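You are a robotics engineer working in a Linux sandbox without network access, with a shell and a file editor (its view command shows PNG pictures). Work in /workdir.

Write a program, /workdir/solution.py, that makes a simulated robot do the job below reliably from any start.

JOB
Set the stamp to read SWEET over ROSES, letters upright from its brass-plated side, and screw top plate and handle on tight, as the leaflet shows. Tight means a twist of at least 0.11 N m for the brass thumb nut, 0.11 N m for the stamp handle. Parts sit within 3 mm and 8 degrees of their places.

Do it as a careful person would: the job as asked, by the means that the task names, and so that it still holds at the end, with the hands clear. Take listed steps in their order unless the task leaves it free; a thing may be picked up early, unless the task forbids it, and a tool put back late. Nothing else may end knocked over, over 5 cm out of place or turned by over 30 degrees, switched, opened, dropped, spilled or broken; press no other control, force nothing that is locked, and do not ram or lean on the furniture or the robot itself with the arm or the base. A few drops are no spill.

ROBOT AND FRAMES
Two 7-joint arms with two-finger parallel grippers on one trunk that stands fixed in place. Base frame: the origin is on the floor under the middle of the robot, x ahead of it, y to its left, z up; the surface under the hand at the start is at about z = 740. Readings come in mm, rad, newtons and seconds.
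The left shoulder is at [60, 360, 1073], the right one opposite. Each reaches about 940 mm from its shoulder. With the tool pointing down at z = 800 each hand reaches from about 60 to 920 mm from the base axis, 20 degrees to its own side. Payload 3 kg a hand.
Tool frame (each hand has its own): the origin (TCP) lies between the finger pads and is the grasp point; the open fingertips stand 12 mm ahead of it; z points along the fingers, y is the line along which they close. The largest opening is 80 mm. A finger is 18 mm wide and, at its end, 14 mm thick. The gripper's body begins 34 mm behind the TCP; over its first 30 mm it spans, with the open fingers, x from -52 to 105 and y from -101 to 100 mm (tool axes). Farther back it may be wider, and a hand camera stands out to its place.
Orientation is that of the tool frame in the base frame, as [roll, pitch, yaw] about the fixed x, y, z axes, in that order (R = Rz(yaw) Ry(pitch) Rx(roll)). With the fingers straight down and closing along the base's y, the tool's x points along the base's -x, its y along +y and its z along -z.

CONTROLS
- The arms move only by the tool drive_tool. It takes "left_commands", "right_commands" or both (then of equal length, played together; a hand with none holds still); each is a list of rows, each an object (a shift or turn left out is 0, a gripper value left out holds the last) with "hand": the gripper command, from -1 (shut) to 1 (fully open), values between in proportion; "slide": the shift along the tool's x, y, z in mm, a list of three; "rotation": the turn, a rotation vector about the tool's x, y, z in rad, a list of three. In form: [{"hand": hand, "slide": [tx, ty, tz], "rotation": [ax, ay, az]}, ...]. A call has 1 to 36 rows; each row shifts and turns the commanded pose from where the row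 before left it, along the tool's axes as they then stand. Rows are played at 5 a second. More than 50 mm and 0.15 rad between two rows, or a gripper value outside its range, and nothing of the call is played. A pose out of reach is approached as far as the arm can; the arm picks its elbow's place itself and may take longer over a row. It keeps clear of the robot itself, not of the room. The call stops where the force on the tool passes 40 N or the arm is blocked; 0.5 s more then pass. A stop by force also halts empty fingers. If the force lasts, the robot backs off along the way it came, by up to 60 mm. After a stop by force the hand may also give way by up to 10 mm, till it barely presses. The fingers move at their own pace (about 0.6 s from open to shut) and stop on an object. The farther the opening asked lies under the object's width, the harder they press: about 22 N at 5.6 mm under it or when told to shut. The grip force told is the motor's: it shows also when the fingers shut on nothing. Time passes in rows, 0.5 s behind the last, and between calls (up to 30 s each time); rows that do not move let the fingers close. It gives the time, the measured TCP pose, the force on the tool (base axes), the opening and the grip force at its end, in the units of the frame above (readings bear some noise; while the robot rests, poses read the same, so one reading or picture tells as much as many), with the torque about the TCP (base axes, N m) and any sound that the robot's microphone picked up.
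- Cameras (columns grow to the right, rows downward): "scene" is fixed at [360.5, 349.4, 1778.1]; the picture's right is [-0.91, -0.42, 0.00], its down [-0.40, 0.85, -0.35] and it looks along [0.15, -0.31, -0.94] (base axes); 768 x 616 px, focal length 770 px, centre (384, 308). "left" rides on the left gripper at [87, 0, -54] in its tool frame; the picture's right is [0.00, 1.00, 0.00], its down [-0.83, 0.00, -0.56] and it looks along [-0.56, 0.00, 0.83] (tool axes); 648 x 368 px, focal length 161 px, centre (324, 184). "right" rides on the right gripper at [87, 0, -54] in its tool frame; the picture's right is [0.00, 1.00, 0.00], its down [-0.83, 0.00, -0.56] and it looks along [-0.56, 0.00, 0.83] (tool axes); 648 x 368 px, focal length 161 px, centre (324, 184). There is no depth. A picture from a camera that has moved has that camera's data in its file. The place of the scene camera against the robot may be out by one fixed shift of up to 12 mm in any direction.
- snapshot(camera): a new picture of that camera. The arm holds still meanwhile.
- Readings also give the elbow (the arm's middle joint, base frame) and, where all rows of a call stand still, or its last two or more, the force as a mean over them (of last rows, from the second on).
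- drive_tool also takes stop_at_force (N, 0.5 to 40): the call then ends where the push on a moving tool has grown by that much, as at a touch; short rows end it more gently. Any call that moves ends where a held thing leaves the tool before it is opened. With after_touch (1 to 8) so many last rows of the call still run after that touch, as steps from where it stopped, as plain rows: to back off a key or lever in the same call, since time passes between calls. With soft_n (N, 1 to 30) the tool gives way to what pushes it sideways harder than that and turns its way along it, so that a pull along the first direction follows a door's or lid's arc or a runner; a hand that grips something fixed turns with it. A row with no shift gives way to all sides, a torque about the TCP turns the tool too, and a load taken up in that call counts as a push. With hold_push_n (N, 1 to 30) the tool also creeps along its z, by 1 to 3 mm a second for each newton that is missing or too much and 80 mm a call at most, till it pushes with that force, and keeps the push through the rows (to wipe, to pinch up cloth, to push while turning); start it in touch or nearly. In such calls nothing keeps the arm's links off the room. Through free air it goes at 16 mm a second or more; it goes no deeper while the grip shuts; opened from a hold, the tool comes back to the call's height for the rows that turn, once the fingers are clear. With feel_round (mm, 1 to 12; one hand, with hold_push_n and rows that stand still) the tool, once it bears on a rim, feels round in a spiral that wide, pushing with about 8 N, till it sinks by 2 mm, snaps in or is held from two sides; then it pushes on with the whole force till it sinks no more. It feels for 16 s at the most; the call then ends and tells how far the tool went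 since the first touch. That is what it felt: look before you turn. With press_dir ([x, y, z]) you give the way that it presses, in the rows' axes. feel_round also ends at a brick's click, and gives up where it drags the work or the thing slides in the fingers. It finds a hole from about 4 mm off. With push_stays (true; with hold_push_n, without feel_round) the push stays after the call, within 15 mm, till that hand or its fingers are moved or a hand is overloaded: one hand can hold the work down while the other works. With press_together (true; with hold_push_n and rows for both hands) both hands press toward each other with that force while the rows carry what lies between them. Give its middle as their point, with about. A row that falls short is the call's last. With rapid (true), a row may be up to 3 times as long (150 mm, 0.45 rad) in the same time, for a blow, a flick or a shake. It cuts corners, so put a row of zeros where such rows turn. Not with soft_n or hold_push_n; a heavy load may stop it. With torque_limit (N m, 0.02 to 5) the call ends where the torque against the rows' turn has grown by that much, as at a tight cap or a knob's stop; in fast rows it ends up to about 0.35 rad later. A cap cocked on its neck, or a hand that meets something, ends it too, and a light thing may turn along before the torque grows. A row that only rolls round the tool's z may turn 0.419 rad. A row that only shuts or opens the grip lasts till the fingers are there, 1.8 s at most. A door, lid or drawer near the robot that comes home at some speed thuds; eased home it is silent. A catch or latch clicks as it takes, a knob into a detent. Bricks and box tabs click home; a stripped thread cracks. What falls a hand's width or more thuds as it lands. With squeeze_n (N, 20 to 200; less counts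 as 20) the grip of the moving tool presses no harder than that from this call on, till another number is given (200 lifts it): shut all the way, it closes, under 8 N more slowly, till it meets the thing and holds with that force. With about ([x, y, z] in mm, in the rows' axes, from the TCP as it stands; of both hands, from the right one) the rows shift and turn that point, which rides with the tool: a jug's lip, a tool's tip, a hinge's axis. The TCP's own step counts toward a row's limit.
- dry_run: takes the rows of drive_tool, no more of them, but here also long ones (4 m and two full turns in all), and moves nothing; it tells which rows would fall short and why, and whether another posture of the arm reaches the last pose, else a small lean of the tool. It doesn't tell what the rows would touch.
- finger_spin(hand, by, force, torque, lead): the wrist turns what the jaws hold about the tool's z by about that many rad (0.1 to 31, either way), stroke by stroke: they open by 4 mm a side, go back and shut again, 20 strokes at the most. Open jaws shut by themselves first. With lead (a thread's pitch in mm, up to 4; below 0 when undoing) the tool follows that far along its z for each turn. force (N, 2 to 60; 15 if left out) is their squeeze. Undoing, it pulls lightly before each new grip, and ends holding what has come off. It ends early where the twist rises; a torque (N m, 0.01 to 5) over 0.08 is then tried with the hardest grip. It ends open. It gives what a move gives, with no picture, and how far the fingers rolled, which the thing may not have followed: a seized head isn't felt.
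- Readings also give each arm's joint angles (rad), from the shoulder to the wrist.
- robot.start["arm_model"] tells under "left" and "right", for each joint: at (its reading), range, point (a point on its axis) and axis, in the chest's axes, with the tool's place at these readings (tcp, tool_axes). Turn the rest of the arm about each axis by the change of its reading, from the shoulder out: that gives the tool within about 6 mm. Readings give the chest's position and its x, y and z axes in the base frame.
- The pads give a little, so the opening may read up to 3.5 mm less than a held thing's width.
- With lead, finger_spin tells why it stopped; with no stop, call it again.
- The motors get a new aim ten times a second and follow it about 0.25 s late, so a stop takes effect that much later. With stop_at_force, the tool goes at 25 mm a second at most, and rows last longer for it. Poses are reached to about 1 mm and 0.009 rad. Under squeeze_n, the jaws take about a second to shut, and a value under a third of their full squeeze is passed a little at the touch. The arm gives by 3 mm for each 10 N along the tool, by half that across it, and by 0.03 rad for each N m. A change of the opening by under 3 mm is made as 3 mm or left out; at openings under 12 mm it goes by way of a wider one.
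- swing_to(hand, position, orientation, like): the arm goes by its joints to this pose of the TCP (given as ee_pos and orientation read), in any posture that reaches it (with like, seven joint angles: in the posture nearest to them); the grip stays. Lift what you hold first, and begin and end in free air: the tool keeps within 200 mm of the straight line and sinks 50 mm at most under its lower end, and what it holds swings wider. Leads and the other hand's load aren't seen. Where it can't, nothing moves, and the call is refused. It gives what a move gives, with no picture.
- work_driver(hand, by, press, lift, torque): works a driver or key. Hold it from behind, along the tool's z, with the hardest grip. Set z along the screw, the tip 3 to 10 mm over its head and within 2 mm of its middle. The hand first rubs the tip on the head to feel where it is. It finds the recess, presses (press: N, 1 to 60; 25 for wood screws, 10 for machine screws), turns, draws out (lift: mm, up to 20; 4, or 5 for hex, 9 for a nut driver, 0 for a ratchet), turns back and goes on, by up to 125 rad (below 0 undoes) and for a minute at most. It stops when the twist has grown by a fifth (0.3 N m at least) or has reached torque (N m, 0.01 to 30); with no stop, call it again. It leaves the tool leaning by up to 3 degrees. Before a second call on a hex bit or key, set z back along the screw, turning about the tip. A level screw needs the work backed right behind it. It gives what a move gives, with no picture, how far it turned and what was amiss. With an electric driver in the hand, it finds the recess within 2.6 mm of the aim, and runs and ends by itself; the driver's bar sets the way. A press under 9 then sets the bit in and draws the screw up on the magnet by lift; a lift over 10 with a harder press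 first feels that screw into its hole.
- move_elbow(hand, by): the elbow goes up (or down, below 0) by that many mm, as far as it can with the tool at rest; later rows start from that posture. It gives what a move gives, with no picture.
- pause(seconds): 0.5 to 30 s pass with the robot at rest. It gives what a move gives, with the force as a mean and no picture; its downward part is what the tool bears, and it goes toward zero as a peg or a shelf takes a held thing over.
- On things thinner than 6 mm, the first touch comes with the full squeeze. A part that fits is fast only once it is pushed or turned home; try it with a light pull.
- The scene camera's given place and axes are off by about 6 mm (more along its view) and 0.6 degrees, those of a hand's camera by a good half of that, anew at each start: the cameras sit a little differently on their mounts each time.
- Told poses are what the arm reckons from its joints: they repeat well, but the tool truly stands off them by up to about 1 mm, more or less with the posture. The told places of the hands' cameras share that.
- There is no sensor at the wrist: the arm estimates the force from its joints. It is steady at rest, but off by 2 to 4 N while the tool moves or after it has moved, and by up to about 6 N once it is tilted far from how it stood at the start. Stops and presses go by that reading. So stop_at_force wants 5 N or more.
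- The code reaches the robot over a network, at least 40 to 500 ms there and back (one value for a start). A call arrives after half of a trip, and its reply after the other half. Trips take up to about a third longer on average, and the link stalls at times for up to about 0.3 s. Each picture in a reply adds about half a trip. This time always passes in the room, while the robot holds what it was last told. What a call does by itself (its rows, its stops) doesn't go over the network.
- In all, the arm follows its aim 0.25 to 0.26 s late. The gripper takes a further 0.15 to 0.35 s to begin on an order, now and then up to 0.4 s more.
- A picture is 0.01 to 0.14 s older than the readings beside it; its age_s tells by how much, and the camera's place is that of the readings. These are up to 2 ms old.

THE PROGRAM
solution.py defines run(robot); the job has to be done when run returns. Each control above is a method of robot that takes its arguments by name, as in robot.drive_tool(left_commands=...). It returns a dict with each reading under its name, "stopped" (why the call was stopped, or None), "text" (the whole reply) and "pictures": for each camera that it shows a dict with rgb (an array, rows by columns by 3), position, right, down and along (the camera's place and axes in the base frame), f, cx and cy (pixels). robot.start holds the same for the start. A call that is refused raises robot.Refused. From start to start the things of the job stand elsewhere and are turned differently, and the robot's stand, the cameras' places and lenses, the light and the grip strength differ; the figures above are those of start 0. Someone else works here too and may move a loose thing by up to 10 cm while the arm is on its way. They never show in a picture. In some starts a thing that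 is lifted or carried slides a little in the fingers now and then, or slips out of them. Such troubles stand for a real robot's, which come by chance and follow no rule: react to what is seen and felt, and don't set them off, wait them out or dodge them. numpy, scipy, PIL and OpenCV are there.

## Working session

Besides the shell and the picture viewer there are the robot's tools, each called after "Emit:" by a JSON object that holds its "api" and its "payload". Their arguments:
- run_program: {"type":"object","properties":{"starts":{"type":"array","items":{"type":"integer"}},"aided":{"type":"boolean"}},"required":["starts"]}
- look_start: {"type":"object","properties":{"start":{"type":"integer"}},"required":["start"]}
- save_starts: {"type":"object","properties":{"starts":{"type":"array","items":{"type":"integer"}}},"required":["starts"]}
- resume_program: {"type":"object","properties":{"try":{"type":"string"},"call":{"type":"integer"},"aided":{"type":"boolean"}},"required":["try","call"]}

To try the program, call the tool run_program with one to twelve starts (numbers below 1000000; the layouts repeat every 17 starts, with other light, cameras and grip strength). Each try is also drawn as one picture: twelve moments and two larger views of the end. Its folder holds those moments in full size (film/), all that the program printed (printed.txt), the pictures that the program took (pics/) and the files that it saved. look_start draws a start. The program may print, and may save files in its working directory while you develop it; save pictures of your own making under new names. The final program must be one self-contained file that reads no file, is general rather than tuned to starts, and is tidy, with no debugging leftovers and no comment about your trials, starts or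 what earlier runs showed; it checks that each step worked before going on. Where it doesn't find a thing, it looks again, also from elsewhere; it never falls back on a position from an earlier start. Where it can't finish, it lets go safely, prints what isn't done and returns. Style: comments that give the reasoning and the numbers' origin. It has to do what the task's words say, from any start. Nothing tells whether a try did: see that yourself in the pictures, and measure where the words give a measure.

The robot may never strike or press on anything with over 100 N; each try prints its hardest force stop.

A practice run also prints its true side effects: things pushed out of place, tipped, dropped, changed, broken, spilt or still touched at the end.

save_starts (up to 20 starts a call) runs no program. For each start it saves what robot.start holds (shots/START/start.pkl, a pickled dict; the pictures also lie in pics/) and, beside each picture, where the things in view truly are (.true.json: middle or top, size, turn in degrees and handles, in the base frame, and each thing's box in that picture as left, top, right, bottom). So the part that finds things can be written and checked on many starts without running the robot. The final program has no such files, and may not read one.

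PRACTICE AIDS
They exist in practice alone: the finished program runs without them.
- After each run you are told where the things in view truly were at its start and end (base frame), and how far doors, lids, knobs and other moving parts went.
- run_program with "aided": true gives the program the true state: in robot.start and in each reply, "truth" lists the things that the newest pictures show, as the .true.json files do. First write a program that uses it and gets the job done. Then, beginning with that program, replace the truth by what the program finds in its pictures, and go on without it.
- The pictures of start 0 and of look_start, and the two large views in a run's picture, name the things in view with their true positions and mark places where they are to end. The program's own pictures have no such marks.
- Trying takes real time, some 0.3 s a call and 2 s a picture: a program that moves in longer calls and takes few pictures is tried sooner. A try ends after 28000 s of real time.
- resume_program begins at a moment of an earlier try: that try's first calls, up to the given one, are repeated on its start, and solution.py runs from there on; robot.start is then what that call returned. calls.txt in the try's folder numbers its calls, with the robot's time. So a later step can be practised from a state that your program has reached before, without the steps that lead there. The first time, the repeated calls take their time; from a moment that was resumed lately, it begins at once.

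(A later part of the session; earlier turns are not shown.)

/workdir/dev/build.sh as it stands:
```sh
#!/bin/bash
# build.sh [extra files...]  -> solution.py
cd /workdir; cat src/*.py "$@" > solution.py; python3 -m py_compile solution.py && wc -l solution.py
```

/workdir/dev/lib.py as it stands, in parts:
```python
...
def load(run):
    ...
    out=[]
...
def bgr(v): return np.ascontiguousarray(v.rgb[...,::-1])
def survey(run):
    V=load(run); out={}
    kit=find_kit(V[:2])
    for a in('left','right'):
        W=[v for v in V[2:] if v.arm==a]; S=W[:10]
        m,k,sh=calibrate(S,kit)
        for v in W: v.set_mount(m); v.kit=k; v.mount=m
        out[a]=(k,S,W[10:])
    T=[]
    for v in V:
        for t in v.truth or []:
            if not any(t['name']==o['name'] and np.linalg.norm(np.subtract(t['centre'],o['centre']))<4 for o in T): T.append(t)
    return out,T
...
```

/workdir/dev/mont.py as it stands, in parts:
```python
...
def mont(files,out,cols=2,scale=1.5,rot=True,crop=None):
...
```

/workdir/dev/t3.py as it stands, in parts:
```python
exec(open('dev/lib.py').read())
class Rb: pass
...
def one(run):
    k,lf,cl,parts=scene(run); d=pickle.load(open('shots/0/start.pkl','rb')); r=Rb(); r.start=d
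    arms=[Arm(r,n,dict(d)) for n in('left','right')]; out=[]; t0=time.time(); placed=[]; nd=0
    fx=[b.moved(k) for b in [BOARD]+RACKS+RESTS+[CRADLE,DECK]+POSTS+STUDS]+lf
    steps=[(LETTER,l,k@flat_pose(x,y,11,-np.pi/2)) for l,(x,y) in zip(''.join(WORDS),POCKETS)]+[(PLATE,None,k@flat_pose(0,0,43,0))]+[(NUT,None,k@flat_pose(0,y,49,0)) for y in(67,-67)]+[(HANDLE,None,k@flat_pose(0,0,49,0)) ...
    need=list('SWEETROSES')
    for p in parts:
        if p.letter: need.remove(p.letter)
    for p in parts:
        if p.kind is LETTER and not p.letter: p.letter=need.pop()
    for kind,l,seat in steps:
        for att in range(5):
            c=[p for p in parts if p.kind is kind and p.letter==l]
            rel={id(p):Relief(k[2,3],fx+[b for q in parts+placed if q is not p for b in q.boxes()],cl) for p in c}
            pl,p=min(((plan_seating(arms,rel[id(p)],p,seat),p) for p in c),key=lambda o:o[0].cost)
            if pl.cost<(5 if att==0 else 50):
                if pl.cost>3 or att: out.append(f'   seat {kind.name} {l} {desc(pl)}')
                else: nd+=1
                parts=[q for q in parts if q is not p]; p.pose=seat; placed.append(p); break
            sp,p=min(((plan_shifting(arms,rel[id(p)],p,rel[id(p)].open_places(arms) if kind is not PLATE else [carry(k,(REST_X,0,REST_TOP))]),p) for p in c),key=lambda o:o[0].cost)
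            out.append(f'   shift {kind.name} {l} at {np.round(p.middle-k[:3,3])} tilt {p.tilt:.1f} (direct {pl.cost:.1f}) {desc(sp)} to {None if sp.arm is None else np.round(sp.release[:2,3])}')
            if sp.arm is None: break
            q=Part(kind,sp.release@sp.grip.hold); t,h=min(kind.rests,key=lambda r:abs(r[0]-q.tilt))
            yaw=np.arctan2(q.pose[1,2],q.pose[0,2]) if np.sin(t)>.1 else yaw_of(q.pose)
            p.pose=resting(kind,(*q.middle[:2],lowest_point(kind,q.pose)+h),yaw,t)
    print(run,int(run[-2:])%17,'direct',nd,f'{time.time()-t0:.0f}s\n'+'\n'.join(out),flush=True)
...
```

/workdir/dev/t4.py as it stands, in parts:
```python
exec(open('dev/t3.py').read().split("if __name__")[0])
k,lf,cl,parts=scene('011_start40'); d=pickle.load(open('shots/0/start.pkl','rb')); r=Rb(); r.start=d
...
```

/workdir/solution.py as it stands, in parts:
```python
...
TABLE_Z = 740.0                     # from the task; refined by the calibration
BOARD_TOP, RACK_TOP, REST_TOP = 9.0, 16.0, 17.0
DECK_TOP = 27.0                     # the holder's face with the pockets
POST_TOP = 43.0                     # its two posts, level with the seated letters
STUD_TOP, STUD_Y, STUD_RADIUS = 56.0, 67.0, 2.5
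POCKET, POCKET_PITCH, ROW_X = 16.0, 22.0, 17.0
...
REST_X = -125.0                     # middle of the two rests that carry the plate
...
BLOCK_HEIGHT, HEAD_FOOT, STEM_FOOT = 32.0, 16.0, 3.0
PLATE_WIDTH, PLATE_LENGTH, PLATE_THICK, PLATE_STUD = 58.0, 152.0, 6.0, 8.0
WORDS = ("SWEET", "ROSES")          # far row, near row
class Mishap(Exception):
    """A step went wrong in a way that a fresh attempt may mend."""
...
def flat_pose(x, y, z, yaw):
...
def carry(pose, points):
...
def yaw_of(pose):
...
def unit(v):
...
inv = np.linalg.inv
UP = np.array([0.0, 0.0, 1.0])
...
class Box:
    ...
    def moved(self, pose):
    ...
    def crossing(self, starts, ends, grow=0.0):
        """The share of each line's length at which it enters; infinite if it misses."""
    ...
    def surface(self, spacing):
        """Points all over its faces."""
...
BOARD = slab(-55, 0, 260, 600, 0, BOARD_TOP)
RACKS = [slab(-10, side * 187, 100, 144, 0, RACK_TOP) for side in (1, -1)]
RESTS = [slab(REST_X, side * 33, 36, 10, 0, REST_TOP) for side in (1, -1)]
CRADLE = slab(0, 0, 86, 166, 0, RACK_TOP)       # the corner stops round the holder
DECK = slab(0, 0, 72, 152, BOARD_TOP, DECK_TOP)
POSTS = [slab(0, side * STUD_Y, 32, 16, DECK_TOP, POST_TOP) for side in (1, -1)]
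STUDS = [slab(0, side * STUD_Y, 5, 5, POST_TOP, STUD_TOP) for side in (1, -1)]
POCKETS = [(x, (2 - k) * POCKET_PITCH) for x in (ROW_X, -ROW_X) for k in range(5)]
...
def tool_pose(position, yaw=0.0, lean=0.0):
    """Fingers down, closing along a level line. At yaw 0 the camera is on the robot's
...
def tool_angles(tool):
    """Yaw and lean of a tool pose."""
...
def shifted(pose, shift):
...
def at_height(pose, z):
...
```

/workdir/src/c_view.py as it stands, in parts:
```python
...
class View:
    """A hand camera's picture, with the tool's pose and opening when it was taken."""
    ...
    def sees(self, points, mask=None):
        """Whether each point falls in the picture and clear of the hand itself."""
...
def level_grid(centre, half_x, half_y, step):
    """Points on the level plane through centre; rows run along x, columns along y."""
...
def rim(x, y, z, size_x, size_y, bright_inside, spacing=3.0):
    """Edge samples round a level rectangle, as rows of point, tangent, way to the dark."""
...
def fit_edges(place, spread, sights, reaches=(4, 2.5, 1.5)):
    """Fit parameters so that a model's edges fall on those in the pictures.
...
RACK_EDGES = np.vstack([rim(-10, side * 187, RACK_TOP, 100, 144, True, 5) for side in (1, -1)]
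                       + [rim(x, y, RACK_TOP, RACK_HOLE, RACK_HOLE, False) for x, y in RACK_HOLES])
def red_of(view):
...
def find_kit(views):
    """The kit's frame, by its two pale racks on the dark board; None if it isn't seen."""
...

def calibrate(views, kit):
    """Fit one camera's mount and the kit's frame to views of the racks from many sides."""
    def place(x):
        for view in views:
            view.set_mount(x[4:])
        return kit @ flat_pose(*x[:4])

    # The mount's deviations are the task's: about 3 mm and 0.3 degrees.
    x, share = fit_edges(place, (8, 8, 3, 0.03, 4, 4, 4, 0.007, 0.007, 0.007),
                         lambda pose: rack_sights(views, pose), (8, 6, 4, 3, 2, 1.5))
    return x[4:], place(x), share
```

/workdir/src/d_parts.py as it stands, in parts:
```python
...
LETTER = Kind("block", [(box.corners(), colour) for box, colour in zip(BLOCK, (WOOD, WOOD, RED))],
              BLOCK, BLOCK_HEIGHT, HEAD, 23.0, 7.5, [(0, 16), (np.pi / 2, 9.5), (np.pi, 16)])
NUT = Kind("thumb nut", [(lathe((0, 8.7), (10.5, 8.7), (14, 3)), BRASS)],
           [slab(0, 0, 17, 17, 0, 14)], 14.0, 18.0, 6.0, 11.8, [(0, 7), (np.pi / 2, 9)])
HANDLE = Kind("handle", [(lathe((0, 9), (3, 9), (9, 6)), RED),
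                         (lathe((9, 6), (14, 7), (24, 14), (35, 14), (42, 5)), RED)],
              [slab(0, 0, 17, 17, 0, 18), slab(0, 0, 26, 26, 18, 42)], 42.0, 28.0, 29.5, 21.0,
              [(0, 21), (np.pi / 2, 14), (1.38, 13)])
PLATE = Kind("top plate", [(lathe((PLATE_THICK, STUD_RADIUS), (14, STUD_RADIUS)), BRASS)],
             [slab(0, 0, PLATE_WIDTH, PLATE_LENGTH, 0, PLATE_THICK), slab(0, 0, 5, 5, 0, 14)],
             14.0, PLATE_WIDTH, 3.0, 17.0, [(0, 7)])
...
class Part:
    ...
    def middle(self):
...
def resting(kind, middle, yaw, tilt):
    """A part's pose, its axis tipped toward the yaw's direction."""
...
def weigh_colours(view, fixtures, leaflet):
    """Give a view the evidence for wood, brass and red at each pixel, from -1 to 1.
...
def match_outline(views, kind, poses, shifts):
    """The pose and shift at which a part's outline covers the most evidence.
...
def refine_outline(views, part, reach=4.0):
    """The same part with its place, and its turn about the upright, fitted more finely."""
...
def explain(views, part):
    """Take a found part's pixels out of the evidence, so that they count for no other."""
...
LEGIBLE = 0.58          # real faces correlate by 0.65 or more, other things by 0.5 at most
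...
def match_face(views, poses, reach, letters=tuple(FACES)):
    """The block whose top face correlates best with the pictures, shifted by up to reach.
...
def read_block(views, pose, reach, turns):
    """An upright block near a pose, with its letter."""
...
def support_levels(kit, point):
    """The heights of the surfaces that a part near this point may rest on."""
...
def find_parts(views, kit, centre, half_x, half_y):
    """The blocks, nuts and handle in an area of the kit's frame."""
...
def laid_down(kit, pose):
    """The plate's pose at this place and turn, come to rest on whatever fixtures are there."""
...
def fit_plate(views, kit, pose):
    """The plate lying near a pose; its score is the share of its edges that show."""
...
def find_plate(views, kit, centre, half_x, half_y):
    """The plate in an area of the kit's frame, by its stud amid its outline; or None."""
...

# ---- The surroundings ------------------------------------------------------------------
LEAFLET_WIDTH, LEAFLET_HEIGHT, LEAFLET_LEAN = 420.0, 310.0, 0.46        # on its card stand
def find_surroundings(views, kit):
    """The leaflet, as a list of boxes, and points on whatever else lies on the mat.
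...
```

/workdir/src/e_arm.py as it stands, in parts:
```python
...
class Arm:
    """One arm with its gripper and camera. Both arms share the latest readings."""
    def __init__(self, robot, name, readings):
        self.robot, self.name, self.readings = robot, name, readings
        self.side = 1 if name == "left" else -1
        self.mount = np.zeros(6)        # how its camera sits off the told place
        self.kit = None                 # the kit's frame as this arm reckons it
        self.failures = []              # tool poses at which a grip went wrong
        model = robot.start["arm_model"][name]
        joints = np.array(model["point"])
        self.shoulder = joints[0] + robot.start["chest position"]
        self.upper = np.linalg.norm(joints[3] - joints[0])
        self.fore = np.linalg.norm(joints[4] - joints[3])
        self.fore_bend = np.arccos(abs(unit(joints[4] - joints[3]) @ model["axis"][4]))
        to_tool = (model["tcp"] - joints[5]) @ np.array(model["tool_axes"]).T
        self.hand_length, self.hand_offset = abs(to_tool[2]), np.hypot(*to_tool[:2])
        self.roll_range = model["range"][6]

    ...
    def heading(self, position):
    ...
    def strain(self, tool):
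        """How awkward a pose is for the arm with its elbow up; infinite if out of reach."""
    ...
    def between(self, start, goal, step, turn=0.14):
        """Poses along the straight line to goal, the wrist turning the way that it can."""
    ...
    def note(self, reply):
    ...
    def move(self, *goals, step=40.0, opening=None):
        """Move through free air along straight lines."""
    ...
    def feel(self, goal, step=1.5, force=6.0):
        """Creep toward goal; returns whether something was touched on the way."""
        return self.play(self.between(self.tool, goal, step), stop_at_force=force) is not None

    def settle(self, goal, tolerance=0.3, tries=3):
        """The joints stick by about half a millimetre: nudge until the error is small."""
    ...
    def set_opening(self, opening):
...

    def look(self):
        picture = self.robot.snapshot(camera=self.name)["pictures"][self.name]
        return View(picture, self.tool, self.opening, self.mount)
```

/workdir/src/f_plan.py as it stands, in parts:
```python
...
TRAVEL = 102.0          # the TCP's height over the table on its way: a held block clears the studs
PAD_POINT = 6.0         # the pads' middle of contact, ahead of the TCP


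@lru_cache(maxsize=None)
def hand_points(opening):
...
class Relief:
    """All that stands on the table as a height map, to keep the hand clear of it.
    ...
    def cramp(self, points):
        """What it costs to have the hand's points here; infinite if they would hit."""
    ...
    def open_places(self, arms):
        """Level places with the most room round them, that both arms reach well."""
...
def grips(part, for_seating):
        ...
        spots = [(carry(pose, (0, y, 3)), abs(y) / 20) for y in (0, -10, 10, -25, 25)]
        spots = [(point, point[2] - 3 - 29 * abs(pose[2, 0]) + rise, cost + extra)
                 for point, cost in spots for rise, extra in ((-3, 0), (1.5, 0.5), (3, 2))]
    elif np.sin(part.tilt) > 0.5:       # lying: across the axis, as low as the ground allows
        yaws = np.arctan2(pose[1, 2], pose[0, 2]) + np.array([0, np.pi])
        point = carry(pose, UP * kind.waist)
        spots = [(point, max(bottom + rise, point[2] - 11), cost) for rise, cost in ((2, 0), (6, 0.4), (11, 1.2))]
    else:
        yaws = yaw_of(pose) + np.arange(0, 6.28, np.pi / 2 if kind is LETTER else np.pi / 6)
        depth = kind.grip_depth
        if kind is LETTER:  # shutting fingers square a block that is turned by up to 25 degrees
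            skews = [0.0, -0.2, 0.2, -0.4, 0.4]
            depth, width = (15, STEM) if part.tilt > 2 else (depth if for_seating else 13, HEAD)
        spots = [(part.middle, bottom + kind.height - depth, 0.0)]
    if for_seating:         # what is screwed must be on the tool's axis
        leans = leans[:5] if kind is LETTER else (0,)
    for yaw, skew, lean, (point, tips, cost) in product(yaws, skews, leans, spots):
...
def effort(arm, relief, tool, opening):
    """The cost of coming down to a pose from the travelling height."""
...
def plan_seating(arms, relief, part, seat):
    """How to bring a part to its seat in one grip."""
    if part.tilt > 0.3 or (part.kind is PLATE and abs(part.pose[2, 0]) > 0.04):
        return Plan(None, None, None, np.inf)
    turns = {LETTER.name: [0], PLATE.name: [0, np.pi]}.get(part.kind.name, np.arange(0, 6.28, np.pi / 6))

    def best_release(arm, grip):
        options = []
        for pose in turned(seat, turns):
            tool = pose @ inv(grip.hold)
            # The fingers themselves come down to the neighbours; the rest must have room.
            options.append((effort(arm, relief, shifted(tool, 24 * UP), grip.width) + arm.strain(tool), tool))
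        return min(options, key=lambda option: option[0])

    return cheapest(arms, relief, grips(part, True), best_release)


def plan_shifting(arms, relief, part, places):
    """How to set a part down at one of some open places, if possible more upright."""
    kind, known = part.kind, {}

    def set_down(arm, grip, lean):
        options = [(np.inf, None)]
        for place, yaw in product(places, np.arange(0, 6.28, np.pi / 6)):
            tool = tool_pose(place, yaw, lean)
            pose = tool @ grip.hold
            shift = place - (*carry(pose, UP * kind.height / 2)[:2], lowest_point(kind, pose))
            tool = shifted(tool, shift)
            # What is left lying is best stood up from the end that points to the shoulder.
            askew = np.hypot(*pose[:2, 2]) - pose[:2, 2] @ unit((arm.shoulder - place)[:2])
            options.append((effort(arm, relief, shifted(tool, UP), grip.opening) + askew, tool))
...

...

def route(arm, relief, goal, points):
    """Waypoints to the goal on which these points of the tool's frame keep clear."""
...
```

```bash
cd /workdir && export OMP_NUM_THREADS=1 OPENBLAS_NUM_THREADS=1; python3 - <<'E'
def sub(f,a,b):
    s=open(f).read(); assert s.count(a)==1,(f,a,s.count(a)); open(f,'w').write(s.replace(a,b))
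f='src/f_plan.py'
sub(f,'''def plan_shifting(arms, relief, part, places):
    """How to set a part down at one of some open places, if possible more upright."""
    kind, known = part.kind, {}
''','''def plan_shifting(arms, relief, part, kit):
    """How to set a part down at an open place, if possible more upright."""
    kind, known = part.kind, {}
    if kind is PLATE:       # only its rests leave room for the fingertips under its edges
        places, yaws = [carry(kit, (REST_X, 0, REST_TOP))], yaw_of(kit) + np.array([0.5, -0.5]) * np.pi
    else:
        places, yaws = relief.open_places(arms), ALL_ROUND
''')
sub(f,'''in product(places, np.arange(0, 6.28, np.pi / 6)):''','''in product(places, yaws):''')
sub(f,'''.get(part.kind.name, np.arange(0, 6.28, np.pi / 6))''','''.get(part.kind.name, ALL_ROUND)''')
sub(f,'''        yaws = yaw_of(pose) + np.arange(0, 6.28, np.pi / 2 if kind is LETTER else np.pi / 6)''','''        yaws = yaw_of(pose) + (ALL_ROUND[::3] if kind is LETTER else ALL_ROUND)''')
sub(f,'''ahead of the TCP
''','''ahead of the TCP
ALL_ROUND = np.radians(np.arange(0, 360, 30))
''')
s=open(f).read(); s=s[:s.index('def route(')]+'''def route(arm, relief, start, goal, points):
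    """Waypoints to the goal on which these points of the tool's frame keep clear."""
    detours = [(0, 0, 0), (0, 0, 50), (-50, 0, 0), (-30, 50, 0), (-30, -50, 0), (-110, 0, 0),
               (-110, 70, 0), (-110, -70, 0), (-220, 0, 50)]
    options = []
    for out, back in sorted(product(detours, detours), key=lambda pair: np.abs(pair).sum()):
        goals = [shifted(start, out)] * any(out) + [shifted(goal, back)] * any(back) + [goal]
        poses = [pose for a, b in zip([start] + goals, goals) for pose in arm.between(a, b, 20)]
        costs = [relief.cramp(carry(pose, points)) + min(arm.strain(pose), 20) / 2 for pose in poses]
        options.append((max(costs) + np.abs([out, back]).sum() / 200, goals))
        if max(costs) < max(costs[0], costs[-1]) + 0.7:     # hardly worse than its ends
            break
    cost, goals = min(options, key=lambda option: option[0])
    if cost == np.inf:
        raise Mishap(f"the {arm.name} arm has no clear way")
    return goals
'''
open(f,'w').write(s)
f='src/c_view.py'
sub(f,'''def calibrate(views, kit):
    """Fit one camera's mount and the kit's frame to views of the racks from many sides."""''','''def calibrate(views, kit, height_spread):
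    """Fit one camera's mount and the kit's frame to views of the racks from many sides."""''')
sub(f,'''(8, 8, 3, 0.03, 4, 4, 4,''','''(8, 8, height_spread, 0.03, 4, 4, 4,''')
f='src/e_arm.py'
sub(f,'''        self.kit = None                 # the kit's frame as this arm reckons it
''','')
sub('dev/lib.py','calibrate(S,kit)','calibrate(S,kit,3)')
sub('dev/t3.py',"rel[id(p)].open_places(arms) if kind is not PLATE else [carry(k,(REST_X,0,REST_TOP))]","k")
f='src/d_parts.py'
sub(f,'''# ---- The surroundings ---''','''# ---- A close look ----------------------------------------------------------------------
POCKET_EDGES = np.vstack([rim(x, y, DECK_TOP, POCKET, POCKET, False) for x, y in POCKETS])


def fit_holder(view, kit, holder, screens):
    """The kit's frame, and the holder's pose in it, from one picture taken over the holder.

    The racks show whether the board has slid, the open pockets how the holder sits in its
    millimetre of play. Screens are boxes that may hide edges.
    """
    def unhidden(pose, edges):
        points = carry(pose, edges[:, 0])
        hidden = np.any([box.crossing(view.eye, points, 1.5) < 1 for box in screens], 0)
        return edges[view.sees(points) & ~hidden]

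    x, share = fit_edges(lambda x: kit @ flat_pose(*x), (4, 4, 1.5, 0.015),
                         lambda pose: [(view, red_of(view), 5.0, unhidden(pose, RACK_EDGES))], (7, 4, 2.5, 1.5))
    if share < 0.4:
        raise Mishap("the board is not where it was")
    kit = kit @ flat_pose(*x)
    x, _ = fit_edges(lambda x: kit @ holder @ flat_pose(x[0], x[1], 0, x[2]), (0.5, 0.5, 0.004),
                     lambda pose: [(view, red_of(view), 2.0, unhidden(pose, POCKET_EDGES))], (2.5, 1.5))
    return kit, holder @ flat_pose(x[0], x[1], 0, x[2])


def recognise(view, kit, part):
    """The part as one close picture shows it, or None if it is no longer near its place."""
    if part.kind is PLATE:
        found, least = fit_plate([view], kit, part.pose), 0.6
    elif part.kind is LETTER and part.tilt < 0.1:
        found, least = read_block([view], part.pose, 8, np.radians(np.arange(0, 360, 15))), LEGIBLE
    else:
        found, least = refine_outline([view], part, 8)[0], 0.4
    return found if found.score > least else None


# ---- The surroundings ---''')
E
cat > src/g_job.py <<'E'


# --------------------------------------------------------------------------------------
# The job
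# --------------------------------------------------------------------------------------
@dataclass
class Step:
    name: str
    kind: Kind
    seat: np.ndarray        # the part's pose in the holder's frame
    letter: str = None


PLATE_TOP = POST_TOP + PLATE_THICK
# The leaflet's order. A letter reads toward the holder's -y when seen from the brass plate.
STEPS = ([Step(f"letter {k % 5 + 1} of {WORDS[k // 5]}", LETTER,
               flat_pose(*POCKETS[k], DECK_TOP - HEAD_FOOT, -np.pi / 2), letter)
          for k, letter in enumerate("".join(WORDS))]
         + [Step("the top plate", PLATE, flat_pose(0, 0, POST_TOP, 0)),
            Step("the left thumb nut", NUT, flat_pose(0, STUD_Y, PLATE_TOP, 0)),
            Step("the right thumb nut", NUT, flat_pose(0, -STUD_Y, PLATE_TOP, 0)),
            Step("the handle", HANDLE, flat_pose(0, 0, PLATE_TOP, 0))])

# Heights over the seat at which a part is free of it, has surely entered, and is let go,
# and how far off its middle it still enters. A block drops the last 8 mm by itself, since
# the fingers don't fit between its neighbours.
FITS = {LETTER.name: (18.5, 11.0, 8.5, 0.45), PLATE.name: (16.0, 4.0, -3.0, 0.7),
        NUT.name: (10.0, 9.0, 1.0, 0.6), HANDLE.name: (11.0, 10.0, 1.0, 0.6)}
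TWISTS = {NUT.name: 0.18, HANDLE.name: 0.22}    # well over the 0.11 asked: the reading is coarse
PITCH = 0.8                                     # of the M5 studs

LOOKOUTS = ((560, 220, 1000, 0.2), (700, 350, 1050, 0.2), (450, 120, 1050, 0.0))    # x, y, z, lean
# Each arm's views of its half of the kit: x, y, z, yaw, lean. The first six cover the
# table; the turned and leaning ones tell the camera's place on the hand from the kit's.
TOUR = ((-200, 290, 160, 0, 0), (-200, 90, 160, 0, 0), (-60, 90, 160, 0, 0), (50, 90, 160, 0, 0),
        (50, 290, 160, 0, 0), (-60, 290, 160, 0, 0), (-10, 187, 110, 1.4, 0),
        (-40, 187, 110, 0, 0.4), (0, 187, 110, 0, -0.4), (-10, 187, 110, -1.4, 0))
HOVER = 50.0            # over a grip: the camera sees the part clear of the fingers


class Job:
    def __init__(self, robot):
        readings = dict(robot.start)
        self.arms = [Arm(robot, name, readings) for name in ("left", "right")]
        self.kit = None
        self.holder = np.eye(4)         # its pose in the kit's frame
        self.leaflet, self.heaps = [], np.zeros((0, 3))
        self.loose, self.done = [], []

    # ---- What is where -----------------------------------------------------------------
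    def seat(self, step):
        return self.kit @ self.holder @ step.seat

    def fitted_boxes(self):
        return [box for step in self.done for box in Part(step.kind, self.seat(step)).boxes()]

    def fixtures(self):
        return [box.moved(self.kit) for box in RACKS + RESTS + [CRADLE, DECK] + POSTS + STUDS]

    def relief(self, without=None):
        boxes = [BOARD.moved(self.kit)] + self.fixtures() + self.fitted_boxes() + self.leaflet
        boxes += [box for part in self.loose if part is not without for box in part.boxes()]
        return Relief(self.kit[2, 3], boxes, self.heaps)

    def forget(self, part):
        self.loose = [other for other in self.loose if other is not part]

    def look_out(self):
        for x, y, z, lean in LOOKOUTS:
            for arm in self.arms:
                arm.move(tool_pose((x, arm.side * y, z), 0, lean))
            kit = find_kit([arm.look() for arm in self.arms])
            if kit is not None:
                self.kit = at_height(kit, TABLE_Z)
                return
        raise Mishap("the project board was not found")

    def tour(self, arm):
        views = []
        for x, y, z, yaw, lean in TOUR:
            place = carry(self.kit, (x, arm.side * y, z))
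            pose = tool_pose(place, arm.heading(place) + arm.side * yaw if yaw else 0, lean)
            for _ in range(30):
                if arm.strain(pose) > 1.5:
                    pose = shifted(pose, 10 * unit((arm.shoulder - place) * (1, 1, 0)))
            self.travel(arm, pose)
            views.append(arm.look())
        return views

    def survey(self):
        """Calibrate the cameras and find all that lies about."""
        tours = [self.tour(arm) for arm in self.arms]
        level = np.mean([calibrate(views, self.kit, 2.0)[1][2, 3] for views in tours])
        for arm, views in zip(self.arms, tours):
            arm.mount, kit, share = calibrate(views, at_height(self.kit, level), 0.1)
            if share < 0.6:
                self.kit = None
                raise Mishap("the board is not where it was")
            self.kit = kit
        everything = tours[0] + tours[1]
        self.leaflet, self.heaps = find_surroundings(everything, self.kit)
        for view in everything:
            weigh_colours(view, self.fixtures() + self.fitted_boxes(), self.leaflet)
        for step in self.done:
            explain(everything, Part(step.kind, self.seat(step)))
        self.loose = []
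        for arm, views in zip(self.arms, tours):
            for part in find_parts(views, self.kit, (-50, arm.side * 215), 300, 215):
                self.loose.append(part)
                explain(everything, part)
        if all(step.kind is not PLATE for step in self.done):
            self.loose += filter(None, [find_plate(everything, self.kit, (REST_X, 0), 160, 200)])

    def measure_holder(self, view, screens):
        posts = [box.moved(self.kit) for box in POSTS]
        self.kit, self.holder = fit_holder(view, self.kit, self.holder, posts + self.fitted_boxes() + screens)

    # ---- Moving ------------------------------------------------------------------------
    def high(self, pose):
        return at_height(pose, max(pose[2, 3], self.kit[2, 3] + TRAVEL))

    def cross(self, arm, goal, opening=None, load=()):
        """Rise, go over everything to the place above goal, and come down to it."""
        points = np.vstack([hand_points(round(opening or arm.opening))] + [box.surface(5) for box in load])
        for a, b in ((arm.tool, self.high(arm.tool)), (None, self.high(goal)), (self.high(goal), goal)):
            if a is None:
                arm.move(*route(arm, self.relief(), arm.tool, b, points), opening=opening)
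            elif abs(a[2, 3] - b[2, 3]) > 2:
                arm.move(b, step=25)

    def park(self, arm):
        rest = tool_pose((380, arm.side * 480, 1000))       # out of the other arm's way
        if np.linalg.norm((arm.tool - rest)[:3, 3]) > 10:
            self.cross(arm, rest)

    def travel(self, arm, goal, opening=None, load=()):
        self.park(self.arms[arm is self.arms[0]])
        self.cross(arm, goal, opening, load)

    # ---- Picking up and putting down ---------------------------------------------------
    def choose(self, step, shifts):
        """The part to take for a step, how to take it, and whether that is to its seat."""
        parts = ([part for part in self.loose if part.kind is step.kind and part.letter == step.letter]
                 or [part for part in self.loose if part.kind is step.kind and part.letter is None])
        if not parts:
            raise Mishap("its part was not found")
        reliefs = [self.relief(part) for part in parts]
        options = [(plan_seating(self.arms, relief, part, self.seat(step)), part)
                   for part, relief in zip(parts, reliefs)]
        seating, part = min(options, key=lambda option: option[0].cost)
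        if seating.cost > 4 + 2 * shifts:       # awkward: a second grip from an open place is safer
            options = [(plan_shifting(self.arms, relief, part, self.kit), part)
                       for part, relief in zip(parts, reliefs)]
            shifting, other = min(options, key=lambda option: option[0].cost)
            if shifting.cost < seating.cost:
                return other, shifting, False
        if seating.cost == np.inf:
            raise Mishap("its part is out of reach")
        return part, seating, True

    def confirm(self, part, plan):
        """Look at a part from over its grip. If it is where it was, fit the grip to it."""
        arm, tool = plan.arm, plan.grip.tool
        yaw, lean = tool_angles(tool)
        hover = shifted(tool, HOVER * UP)
        upright = tool_pose((*part.middle[:2], hover[2, 3] + 10), yaw, np.clip(lean, -0.25, 0.25))
        if abs(lean) > 0.3 and effort(arm, self.relief(part), upright, plan.grip.opening) < 5:
            hover = upright
        self.travel(arm, hover, max(plan.grip.opening, 46))
        view = arm.look()
        weigh_colours(view, self.fixtures() + self.fitted_boxes(), self.leaflet)
        found = recognise(view, self.kit, part)
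        if found is None:
            raise Mishap(f"the {part.kind.name} is not where it was")
        change = found.pose @ inv(part.pose)
        same = (np.linalg.norm(found.middle - part.middle) < 2.5 and abs(yaw_of(change)) < 0.15
                and found.letter == part.letter)
        part.pose, part.letter = found.pose, found.letter
        plan.grip.tool = tool_pose(carry(change, tool[:3, 3]), yaw + yaw_of(change), lean)
        return same

    def pick(self, part, plan):
        """Grip the part and lift it."""
        arm, grip = plan.arm, plan.grip
        arm.move(shifted(grip.tool, HOVER * UP), opening=grip.opening)
        if arm.feel(grip.tool, 5, 8) and arm.tool[2, 3] > grip.tool[2, 3] + 3:
            arm.failures.append(grip.tool)
            raise Mishap(f"the fingers met something over the {part.kind.name}")
        arm.settle(grip.tool, 0.5, 2)
        arm.set_opening(0)
        if abs(arm.opening - (grip.width - 0.8)) > 1.6:     # the pads give by 0.8 mm
            arm.failures.append(grip.tool)
            arm.set_opening(grip.opening)
            raise Mishap(f"the grip on the {part.kind.name} failed")
        # The fingers centre it along their line; across it, it stays where it was.
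        grip.hold = shifted(grip.hold, (inv(arm.tool) @ grip.tool)[:3, 3] * (1, 0, 1))
        arm.grip = grip
        self.forget(part)

    def put_down(self, arm, kind, release):
        grip = arm.grip
        self.travel(arm, shifted(release, 14 * UP), load=Part(kind, grip.hold).boxes())
        if not arm.feel(shifted(release, -8 * UP), 2):
            raise Mishap(f"the {kind.name} met no ground")
        pose = arm.tool @ grip.hold
        arm.let_go(grip.opening)
        arm.move(shifted(arm.tool, 40 * UP), step=10)
        return pose

    def fetch(self, step):
        """Get the step's part into the fingers, upright and so that it can be seated."""
        shifts = 0
        for _ in range(16):
            part, plan, direct = self.choose(step, shifts)
            if not self.confirm(part, plan):
                continue
            self.pick(part, plan)
            if direct:
                return plan
            kind = part.kind
            down = Part(kind, self.put_down(plan.arm, kind, plan.release), letter=part.letter)
            if kind is PLATE:
                down.pose = laid_down(self.kit, down.pose)
            else:       # it settles into the nearest of its ways to rest
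                tilt, height = min(kind.rests, key=lambda rest: abs(rest[0] - down.tilt))
                yaw = np.arctan2(*down.pose[1::-1, 2]) if np.sin(tilt) > 0.1 else yaw_of(down.pose)
                level = support_levels(self.kit, down.middle).max()
                down.pose = resting(kind, (*down.middle[:2], level + height), yaw, tilt)
            self.loose.append(down)
            shifts += 1
        raise Mishap("its part could not be got ready")

    # ---- Seating -----------------------------------------------------------------------
    def aim(self, step, plan):
        """Carry the part over its seat and measure both; gives the tool's pose for home."""
        arm, hold = plan.arm, plan.grip.hold
        turn = inv(self.seat(step)) @ plan.release @ hold       # the symmetry that was chosen
        turn = flat_pose(0, 0, 0, yaw_of(turn) if step.kind is not LETTER else 0)
        self.travel(arm, self.high(plan.release), load=Part(step.kind, hold).boxes())
        view = arm.look()
        held = Part(step.kind, arm.tool @ hold)
        self.measure_holder(view, held.boxes())
        if step.kind is LETTER:
            seen = match_face([view], [held.pose], 6, step.letter)
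            if seen.score < LEGIBLE - 0.1 or np.linalg.norm(seen.middle - held.middle) > 3:
                raise Mishap("the block has slid in the fingers")
            hold = inv(arm.tool) @ seen.pose
        home = self.seat(step) @ turn @ inv(hold)
        return tool_pose(home[:3, 3], *tool_angles(home))

    def insert(self, arm, kind, home):
        """Lower the part until it enters. Where it stands on a rim, lift it and try the
        likeliest place that is left; sliding it over the rim would drag the board along."""
        free, entered, release, play = FITS[kind.name]
        step = 0.15
        places = level_grid((0, 0, 0), 3, 3, step)
        belief = 1 / (1 + (places ** 2).sum(-1) / 1.5) ** 3
        for _ in range(25):
            chance = ndimage.gaussian_filter(belief, 0.6 * play / step)
            goal = shifted(home, places[np.unravel_index(chance.argmax(), chance.shape)])
            arm.move(shifted(goal, free * UP), step=15)
            arm.settle(shifted(goal, free * UP))
            arm.feel(shifted(goal, release * UP))
            off = (arm.tool - home)[:3, 3]
            if off[2] < entered:
                return
            belief[np.abs(places - off)[..., :2].max(-1) < play] *= 0.1
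            arm.move(at_height(arm.tool, home[2, 3] + free))
        raise Mishap(f"the {kind.name} did not enter")

    def screw(self, arm, kind, home):
        """Spin the part down its stud until the twist rises."""
        for turn in (6, 31, 31, 31, 31):
            if arm.spin(turn, PITCH, TWISTS[kind.name]):
                return
            # The fingers don't quite follow it down; from here on they grip it low.
            arm.move(tool_pose(home[:3, 3] + UP, *tool_angles(arm.tool)), step=5)
        raise Mishap(f"the {kind.name} did not get tight")

    def verify(self, arm, step):
        """Look from above whether the step's part sits in its place."""
        arm.move(self.high(arm.tool), step=15)
        view = arm.look()
        seat = Part(step.kind, self.seat(step))
        self.measure_holder(view, seat.boxes())
        seat.pose = self.seat(step)
        if step.kind is LETTER:
            found = match_face([view], [seat.pose], 5, step.letter)
            good = found.score > LEGIBLE
        elif step.kind is PLATE:
            found, good = seat, True
        else:
            weigh_colours(view, self.fixtures() + self.fitted_boxes(), self.leaflet)
            found, _ = match_outline([view], step.kind, [seat.pose], np.outer(np.arange(-4, 10, 0.25), UP))
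            good = found.score > 0.3
        # The camera looks aslant, so a part that stands too high seems to be off its place.
        if not good or np.linalg.norm(found.middle - seat.middle) > 2:
            raise Mishap(f"{step.name} is not seated")

    def do(self, step):
        plan = self.fetch(step)
        arm = plan.arm
        home = self.aim(step, plan)
        self.insert(arm, step.kind, home)
        if step.kind.name in TWISTS:
            self.screw(arm, step.kind, home)
        else:
            arm.let_go(plan.grip.width + 12)
        self.verify(arm, step)
        self.done.append(step)

    # ---- The whole ---------------------------------------------------------------------
    def free_hands(self):
        """After a mishap: put back what is still held, and raise the hands."""
        for arm in self.arms:
            if arm.holds():
                try:
                    self.put_down(arm, LETTER, arm.grip.tool)
                except Mishap as mishap:
                    print(f"Putting the part back: {mishap}.")
            arm.let_go(min(max(arm.opening + 10, 36), 80))

    def work(self):
        mishaps = 0
        while len(self.done) < len(STEPS) and mishaps < 20:
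            try:
                if mishaps:
                    self.free_hands()
                if self.kit is None:
                    self.look_out()
                self.survey()
                for step in STEPS[len(self.done):]:
                    self.do(step)
            except Mishap as mishap:
                print(f"At {STEPS[len(self.done)].name}: {mishap}.")
                mishaps += 1

    def finish(self):
        try:
            self.free_hands()
            for arm in self.arms if self.kit is not None else ():
                self.park(arm)
        except Mishap as mishap:
            print(f"Clearing the hands: {mishap}.")
        left = [step.name for step in STEPS[len(self.done):]]
        print("Not done: " + ", ".join(left) + "." if left else "The stamp is set and screwed tight.")


def run(robot):
    job = Job(robot)
    job.work()
    job.finish()
E
python3 - <<'E'
def sub(f,a,b):
    s=open(f).read(); assert s.count(a)==1,(f,a,s.count(a)); open(f,'w').write(s.replace(a,b))
f='src/e_arm.py'
sub(f,'''        self.failures = []  ''','''        self.grip = None                # how it holds a part, while it does
        self.failures = []  ''')
sub(f,'''        return self.play(self.between(self.tool, goal, step), stop_at_force=force) is not None
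''','''        stopped = self.play(self.between(self.tool, goal, step), stop_at_force=force)
        if self.grip and not self.holds():
            raise Mishap("the part slipped out of the fingers")
        return stopped is not None
''')
sub(f,'''    def look(self):''','''    def holds(self):
        return self.grip is not None and self.opening > self.grip.width / 2

    def let_go(self, opening):
        self.grip = None
        self.set_opening(opening)

    def spin(self, angle, pitch, twist):
        """Turn what is between the fingers; returns whether the twist was reached."""
        self.grip = None
        stopped = self.note(self.robot.finger_spin(hand=self.name, by=angle, lead=pitch, torque=twist))
        return stopped is not None and "torque asked" in stopped

    def look(self):''')
E
cat > dev/hooks.py <<'E'


# ---- development hooks ----
import pickle as _pickle, traceback as _tb, time as _time
np.set_printoptions(suppress=True, precision=2, linewidth=200)
_LOG = []
_TR = open("trace.txt", "w")
_N = [0]
_STATE = {}
def _p(*a):
    print(f"[{_N[0]:3d} {_STATE.get('clock', 0):6.1f}]", *a, file=_TR, flush=True)
def _look(self):
    reply = self.robot.snapshot(camera=self.name)
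    picture = reply["pictures"][self.name]
    meta = {k: v for k, v in picture.items() if k != "rgb"}
    _LOG.append(dict(arm=self.name, meta=meta, png=cv2.imencode(".png", picture["rgb"])[1], tool=self.tool, opening=self.opening,
                     mount=np.array(self.mount), truth=reply.get("truth"), clock=self.readings["clock"], call=_N[0],
                     who=[f.name for f in _tb.extract_stack()[-6:-1]], joints=self.readings[self.name + "_joint angles"]))
    return View(picture, self.tool, self.opening, self.mount)
Arm.look = _look
class _Robot:
    def __init__(s, r): s._r = r; s.start = r.start; s.Refused = r.Refused
    def __getattr__(s, n):
        f = getattr(s._r, n)
        def g(**kw):
            _N[0] += 1
            out = f(**kw)
            _STATE['clock'] = out.get('clock', _STATE.get('clock', 0))
            extra = [l for l in out['text'].split('\n') if l and not l.startswith(('left', 'right', 'chest', 'clock', 'stopped'))] if n != 'snapshot' else []
            h = kw.get('hand') or ('left' if 'left_commands' in kw else 'right')
            if n != 'snapshot' and out[h + '_elbow'][2] < 1100: extra.append(f"ELBOW {out[h + '_elbow']}")
            if n == 'finger_spin' or extra or (out.get('stopped') and 'as much as was asked' not in out['stopped']):
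                _p('     *', n, h, out.get('stopped'), extra, out[h + '_ee_pos'], out[h + '_width'])
            return out
        return g
def _truth(point):
    T = [t for t in (_LOG[-1]['truth'] or []) if 'centre' in t and t['name'] not in ('stamp holder', 'stamp project board')]
    if not T: return ''
    t = min(T, key=lambda t: np.linalg.norm(np.subtract(t['centre'], point)))
    return f"T:{t['name'][-5:]} {np.subtract(t['centre'], point)} tilt {t.get('tilt')}"
def _ang(t): return np.array(tool_angles(t))
def _wrap(owner, name, after=None, before=None):
    f = owner[name] if isinstance(owner, dict) else getattr(owner, name)
    def g(*a, **k):
        if before: before(*a, **k)
        try:
            out = f(*a, **k)
        except Mishap as e:
            if not getattr(e, 'told', 0): _p('!!! MISHAP in', name, e); e.told = 1
            raise
        if after: after(out, *a, **k)
        return out
    if isinstance(owner, dict): owner[name] = g
    else: setattr(owner, name, g)
def _caller(): return [f.name for f in _tb.extract_stack() if f.name not in ('g', '<lambda>', '_caller', '_feel', '_face', '_outl')][-1]
G = globals()
_wrap(Job, 'survey', lambda o, j: _p('survey', j.kit[:3, 3], [(p.letter or p.kind.name[:5]) + ('' if p.tilt < .05 else f'~{p.tilt:.1f}') + str(np.round(p.middle[:2]).astype(int)) for p in j.loose], [a.mount[:3] for a in j.arms]))
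def _save(j, s):
    _p('== ', s.name, s.letter or '')
    _STATE.setdefault('jobs', {})[_N[0]] = dict(kit=j.kit, holder=j.holder, leaflet=[(b.low, b.high, b.pose) for b in j.leaflet], heaps=j.heaps,
        loose=[(p.kind.name, p.pose, p.letter) for p in j.loose], done=len(j.done), mounts=[a.mount for a in j.arms])
_wrap(Job, 'do', before=_save)
_wrap(Job, 'choose', lambda o, j, s, n: _p('  plan', 'seat' if o[2] else 'SHIFT', o[0].letter, np.round(o[0].middle), f'tilt {o[0].tilt:.1f}', o[1].arm.name, f'cost {o[1].cost:.1f}', _ang(o[1].grip.tool), '>', _ang(o[1].release), np.round(o[1].release[:2, 3]), o[1].grip.opening))
_wrap(G, 'recognise', lambda o, v, k, p: _p(f'  recog #{len(_LOG) - 1}', None if o is None else (o.letter, round(o.score, 2), o.middle - p.middle), _truth((o or p).middle)))
_wrap(Job, 'pick', lambda o, j, p, pl: _p('  picked w', pl.arm.opening, 'miss', (inv(pl.arm.tool) @ pl.grip.tool)[:3, 3]))
_wrap(G, 'fit_holder', lambda o, v, k, h, s: _p(f'  holder #{len(_LOG) - 1}', o[0][:3, 3], f'{yaw_of(o[0]) * 1000:.1f}', o[1][:2, 3], f'{yaw_of(o[1]) * 1000:.1f}'))
def _face(o, v, poses, *a):
    if _caller() in ('aim', 'verify'): _p('  face', _caller(), round(o.score, 2), 'tool-frame shift', v[0].tool[:3, :3].T @ (o.pose - poses[0])[:3, 3], _truth(o.middle))
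_wrap(G, 'match_face', _face)
def _outl(o, v, kind, poses, *a):
    if _caller() in ('aim', 'verify'): _p('  outline', _caller(), round(o[0].score, 2), (o[0].pose - poses[0])[:3, 3], _truth(o[0].middle))
_wrap(G, 'match_outline', _outl)
_wrap(Job, 'insert', before=lambda j, a, k, h: _STATE.update(home=h))
def _feel(o, arm, goal, *a, **k):
    if _caller() == 'insert': _p('    peck', (goal - _STATE['home'])[:2, 3], '->', (arm.tool - _STATE['home'])[:3, 3], o, arm.readings[arm.name + '_contact_force'])
    elif o: _p('    touch in', _caller(), (arm.tool - goal)[:3, 3], arm.readings[arm.name + '_contact_force'])
_wrap(Arm, 'feel', _feel)
for _n in ('put_down', 'aim', 'screw', 'verify', 'confirm', 'cross'): _wrap(Job, _n)
_run = job if "job" in globals() else run
def run(robot):
    try:
        _run(_Robot(robot))
    finally:
        _pickle.dump(_LOG, open("log.pkl", "wb")); _pickle.dump(_STATE.get('jobs'), open("jobs.pkl", "wb"))
E
sed -i 's/mishaps < 20/mishaps < 3/' src/g_job.py
dev/build.sh dev/hooks.py; python3 -m pyflakes solution.py 2>&1 | head
```

```text
1661 solution.py
python3.13: No module named pyflakes
```

Emit:
{"api": "run_program", "payload": {"starts": [1,4], "aided": true}}

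```text
start 1: the program ran to its end; ended at 306 s after 190 calls; force stops 0; side effects: none; picture: runs/014_start1/film.png
truly, at the start (base frame, mm): letter block middle [589.0, -111.0, 765.0], turned 165.0 degrees; letter block middle [822.0, 387.0, 756.0], turned -21.0 degrees; letter block middle [745.0, -9.0, 765.0], turned 14.0 degrees; letter block middle [583.0, 215.0, 765.0], turned -16.0 degrees; letter block middle [494.0, 282.0, 765.0], turned 78.0 degrees; letter block middle [521.0, -17.0, 765.0], turned 174.0 degrees; letter block middle [687.0, -13.0, 765.0], turned -170.0 degrees; letter block middle [810.0, 350.0, 756.0], turned 180.0 degrees; letter block middle [641.0, -181.0, 765.0], turned -159.0 degrees; letter block middle [639.0, 450.0, 756.0], turned -105.0 degrees; clear top plate middle [547.0, 90.0, 764.0], turned -90.0 degrees; brass thumb nut middle [690.0, 462.0, 747.0], turned 30.0 degrees; brass thumb nut middle [439.0, 200.0, 747.0], turned -4.0 degrees; stamp handle middle [584.0, -173.0, 763.0], turned -166.0 degrees; stamp project board middle [617.0, 90.0, 748.0], turned -90.0 degrees; stamp holder middle [672.0, 90.0, 773.0], turned -90.0 degrees
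truly, at the end (base frame, mm): letter block middle [590.0, -111.0, 765.0], turned 165.0 degrees; letter block middle [822.0, 387.0, 756.0], turned -21.0 degrees; letter block middle [745.0, -9.0, 765.0], turned 14.0 degrees; letter block middle [583.0, 215.0, 765.0], turned -16.0 degrees; letter block middle [494.0, 282.0, 765.0], turned 78.0 degrees; letter block middle [521.0, -17.0, 765.0], turned 174.0 degrees; letter block middle [687.0, -13.0, 765.0], turned -170.0 degrees; letter block middle [810.0, 350.0, 756.0], turned 180.0 degrees; letter block middle [641.0, -181.0, 765.0], turned -159.0 degrees; letter block middle [639.0, 450.0, 756.0], turned -105.0 degrees; clear top plate middle [547.0, 90.0, 764.0], turned -90.0 degrees; brass thumb nut middle [690.0, 462.0, 747.0], turned 30.0 degrees; brass thumb nut middle [439.0, 200.0, 747.0], turned -4.0 degrees; stamp handle middle [584.0, -173.0, 763.0], turned -166.0 degrees; floral cloth middle [744.0, -425.0, 766.0], its own corners [[787.0, -470.0, 740.0], [697.0, -564.0, 758.0], [612.0, -345.0, 740.0], [759.0, -243.0, 740.0]], 29% lying open
At letter 1 of SWEET: the block has slid in the fingers.
At letter 1 of SWEET: the block has slid in the fingers.
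At letter 1 of SWEET: the block has slid in the fingers.
Not done: letter 1 of SWEET, letter 2 of SWEET, letter 3 of SWEET, letter 4 of SWEET, letter 5 of SWEET, letter 1 of ROSES, letter 2 of ROSES, letter 3 of ROSES, letter 4 of ROSES, letter 5 of ROSES, the top plate, the left thumb nut, the right thumb nut, the handle.

start 4: the program ran to its end; ended at 237 s after 149 calls; force stops 0; side effects: none; picture: runs/014_start4/film.png
truly, at the start (base frame, mm): letter block middle [516.0, -241.0, 765.0], turned 89.0 degrees; letter block middle [834.0, 207.0, 756.0], turned -112.0 degrees; letter block middle [684.0, -346.0, 765.0], turned 79.0 degrees; letter block middle [577.0, 149.0, 765.0], turned -42.0 degrees; letter block middle [538.0, 204.0, 765.0], turned 108.0 degrees; letter block middle [396.0, -240.0, 756.0], turned -62.0 degrees; letter block middle [720.0, -170.0, 765.0], turned -143.0 degrees; letter block middle [494.0, 120.0, 765.0], turned -96.0 degrees; letter block middle [499.0, -169.0, 765.0], turned -77.0 degrees; letter block middle [584.0, 50.0, 765.0], turned 0.0 degrees; clear top plate middle [547.0, -60.0, 764.0], turned -90.0 degrees; brass thumb nut middle [771.0, 295.0, 747.0], turned 13.0 degrees; brass thumb nut middle [734.0, 85.0, 756.0], turned 24.0 degrees; stamp handle middle [736.0, -338.0, 763.0], turned -78.0 degrees; stamp holder middle [672.0, -60.0, 773.0], turned -90.0 degrees; stamp project board middle [617.0, -60.0, 748.0], turned -90.0 degrees
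truly, at the end (base frame, mm): letter block middle [516.0, -241.0, 765.0], turned 89.0 degrees; letter block middle [834.0, 207.0, 756.0], turned -112.0 degrees; letter block middle [684.0, -346.0, 765.0], turned 79.0 degrees; letter block middle [577.0, 149.0, 765.0], turned -42.0 degrees; letter block middle [538.0, 204.0, 765.0], turned 108.0 degrees; letter block middle [396.0, -240.0, 756.0], turned -62.0 degrees; letter block middle [720.0, -170.0, 765.0], turned -143.0 degrees; letter block middle [494.0, 120.0, 765.0], turned -96.0 degrees; letter block middle [499.0, -169.0, 765.0], turned -77.0 degrees; letter block middle [584.0, 50.0, 765.0], turned 0.0 degrees; clear top plate middle [547.0, -60.0, 764.0], turned -90.0 degrees; brass thumb nut middle [771.0, 295.0, 747.0], turned 13.0 degrees; brass thumb nut middle [734.0, 85.0, 756.0], turned 24.0 degrees; stamp handle middle [736.0, -338.0, 763.0], turned -78.0 degrees; floral cloth middle [744.0, -575.0, 766.0], its own corners [[787.0, -620.0, 740.0], [697.0, -714.0, 758.0], [612.0, -495.0, 740.0], [759.0, -393.0, 740.0]], 29% lying open
At letter 1 of SWEET: the block is not where it was.
At letter 1 of SWEET: the block is not where it was.
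At letter 1 of SWEET: the block is not where it was.
Not done: letter 1 of SWEET, letter 2 of SWEET, letter 3 of SWEET, letter 4 of SWEET, letter 5 of SWEET, letter 1 of ROSES, letter 2 of ROSES, letter 3 of ROSES, letter 4 of ROSES, letter 5 of ROSES, the top plate, the left thumb nut, the right thumb nut, the handle.
```

```bash
cd /workdir && export OMP_NUM_THREADS=1 OPENBLAS_NUM_THREADS=1; head -12 runs/014_start1/trace.txt; head -6 runs/014_start4/trace.txt; cat > dev/v.py <<'E'
# v.py RUN idx... : montage of logged pictures
exec(open('dev/lib.py').read())
V=load(sys.argv[1]); sc=float(os.environ.get('SC',1.5)); crop=eval(os.environ.get('CROP','None'))
mont([bgr(V[int(i)]) for i in sys.argv[2:]],'viz/a.png',cols=int(os.environ.get('COLS',2)),scale=sc,crop=crop)
E
python3 - <<'E'
exec(open('dev/lib.py').read())
A=load('014_start1'); B=load('014_start4')
mont([bgr(A[22]),bgr(A[23]),bgr(B[22])],'viz/a.png',cols=2,scale=2.2,crop=(164,60,484,330))
E
```

```text
[ 46   61.2] survey [671.87  90.11 739.9 ] ['W[823 387]', 'S[811 350]', 'T[495 282]', 'E[584 215]', 'S[640 450]', 'thumb[691 462]', 'thumb[440 201]', 'handl~1.6[ 584 -172]', 'E[745  -9]', 'R[521 -17]', 'E[ 641 -181]', 'S[ 589 -111]', 'O[687 -13]', 'top p[547  91]'] [array([-0.98, -0.17,  3.59]), array([1.19, 2.97, 2.86])]
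[ 46   61.2] ==  letter 1 of SWEET S
[ 46   61.2]   plan seat S [ 589. -111.  765.] tilt 0.0 left cost 1.0 [-1.82  0.  ] > [-0.  0.] [689. 134.] 37.0
[ 50   78.2]   recog #22 ('S', 0.88, array([0.61, 0.36, 0.  ])) T:block [-0.49 -0.84  0.1 ] tilt 0
[ 55   85.8]   picked w 18.1 miss [ 0.01 -0.11 -0.2 ]
[ 58   90.6]   holder #23 [672.53  90.09 740.04] 0.4 [0.12 0.51] -0.2
[ 58   90.6]   face aim 0.18 tool-frame shift [-6.2  2.8 -0. ] T:block [-5.45 -1.74 -0.23] tilt 1
[ 58   90.6] !!! MISHAP in aim the block has slid in the fingers
[ 61   98.1]     touch in put_down [ 0.01 -0.04  7.7 ] [0.6, 0.6, 3.4]
[107  160.5] survey [672.06  90.02 740.04] ['W[823 387]', 'S[811 350]', 'S[640 451]', 'T[495 283]', 'E[584 216]', 'thumb[692 463]', 'thumb[440 201]', 'handl~1.6[ 584 -172]', 'E[745  -9]', 'E[ 641 -181]', 'R[521 -17]', 'S[ 589 -110]', 'O[687 -13]', 'top p[547  91]'] [array([-1.03,  0.07,  3.52]), array([1.15, 2.86, 2.86])]
[107  160.5] ==  letter 1 of SWEET S
[107  160.5]   plan seat S [ 589. -110.  765.] tilt 0.0 left cost 1.0 [-1.82  0.  ] > [-0.  0.] [689. 135.] 37.0
[ 46   62.2] survey [671.41 -60.09 738.88] ['thumb[734  83]', 'T[537 203]', 'thumb[772 294]', 'S[583  48]', 'E[576 148]', 'W[833 206]', 'S[493 119]', 'handl~1.6[ 735 -337]', 'E[ 684 -346]', 'S[ 516 -241]', 'E[ 498 -170]', 'O[ 720 -170]', 'R[ 395 -240]', 'top p[546 -61]'] [array([-1.25, -0.2 , -4.44]), array([-3.98,  1.46,  4.94])]
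[ 46   62.2] ==  letter 1 of SWEET S
[ 46   62.2]   plan seat S [493. 119. 764.] tilt 0.0 right cost 1.0 [1.45 0.  ] > [1.57 0.  ] [688. -16.] 37.0
[ 49   75.9]   recog #22 None T:block [1.5  1.08 1.12] tilt 0
[ 49   75.9] !!! MISHAP in confirm the block is not where it was
[ 94  140.1] survey [671.43 -59.98 738.63] ['thumb[734  83]', 'T[537 203]', 'S[493 119]', 'thumb[771 294]', 'W[833 206]', 'E[576 148]', 'S[583  48]', 'handl~1.6[ 735 -337]', 'E[ 684 -346]', 'S[ 516 -241]', 'E[ 498 -169]', 'R[ 396 -240]', 'O[ 720 -169]', 'top p[546 -61]'] [array([-1.51, -0.66, -4.03]), array([-4.01,  1.42,  5.11])]
```

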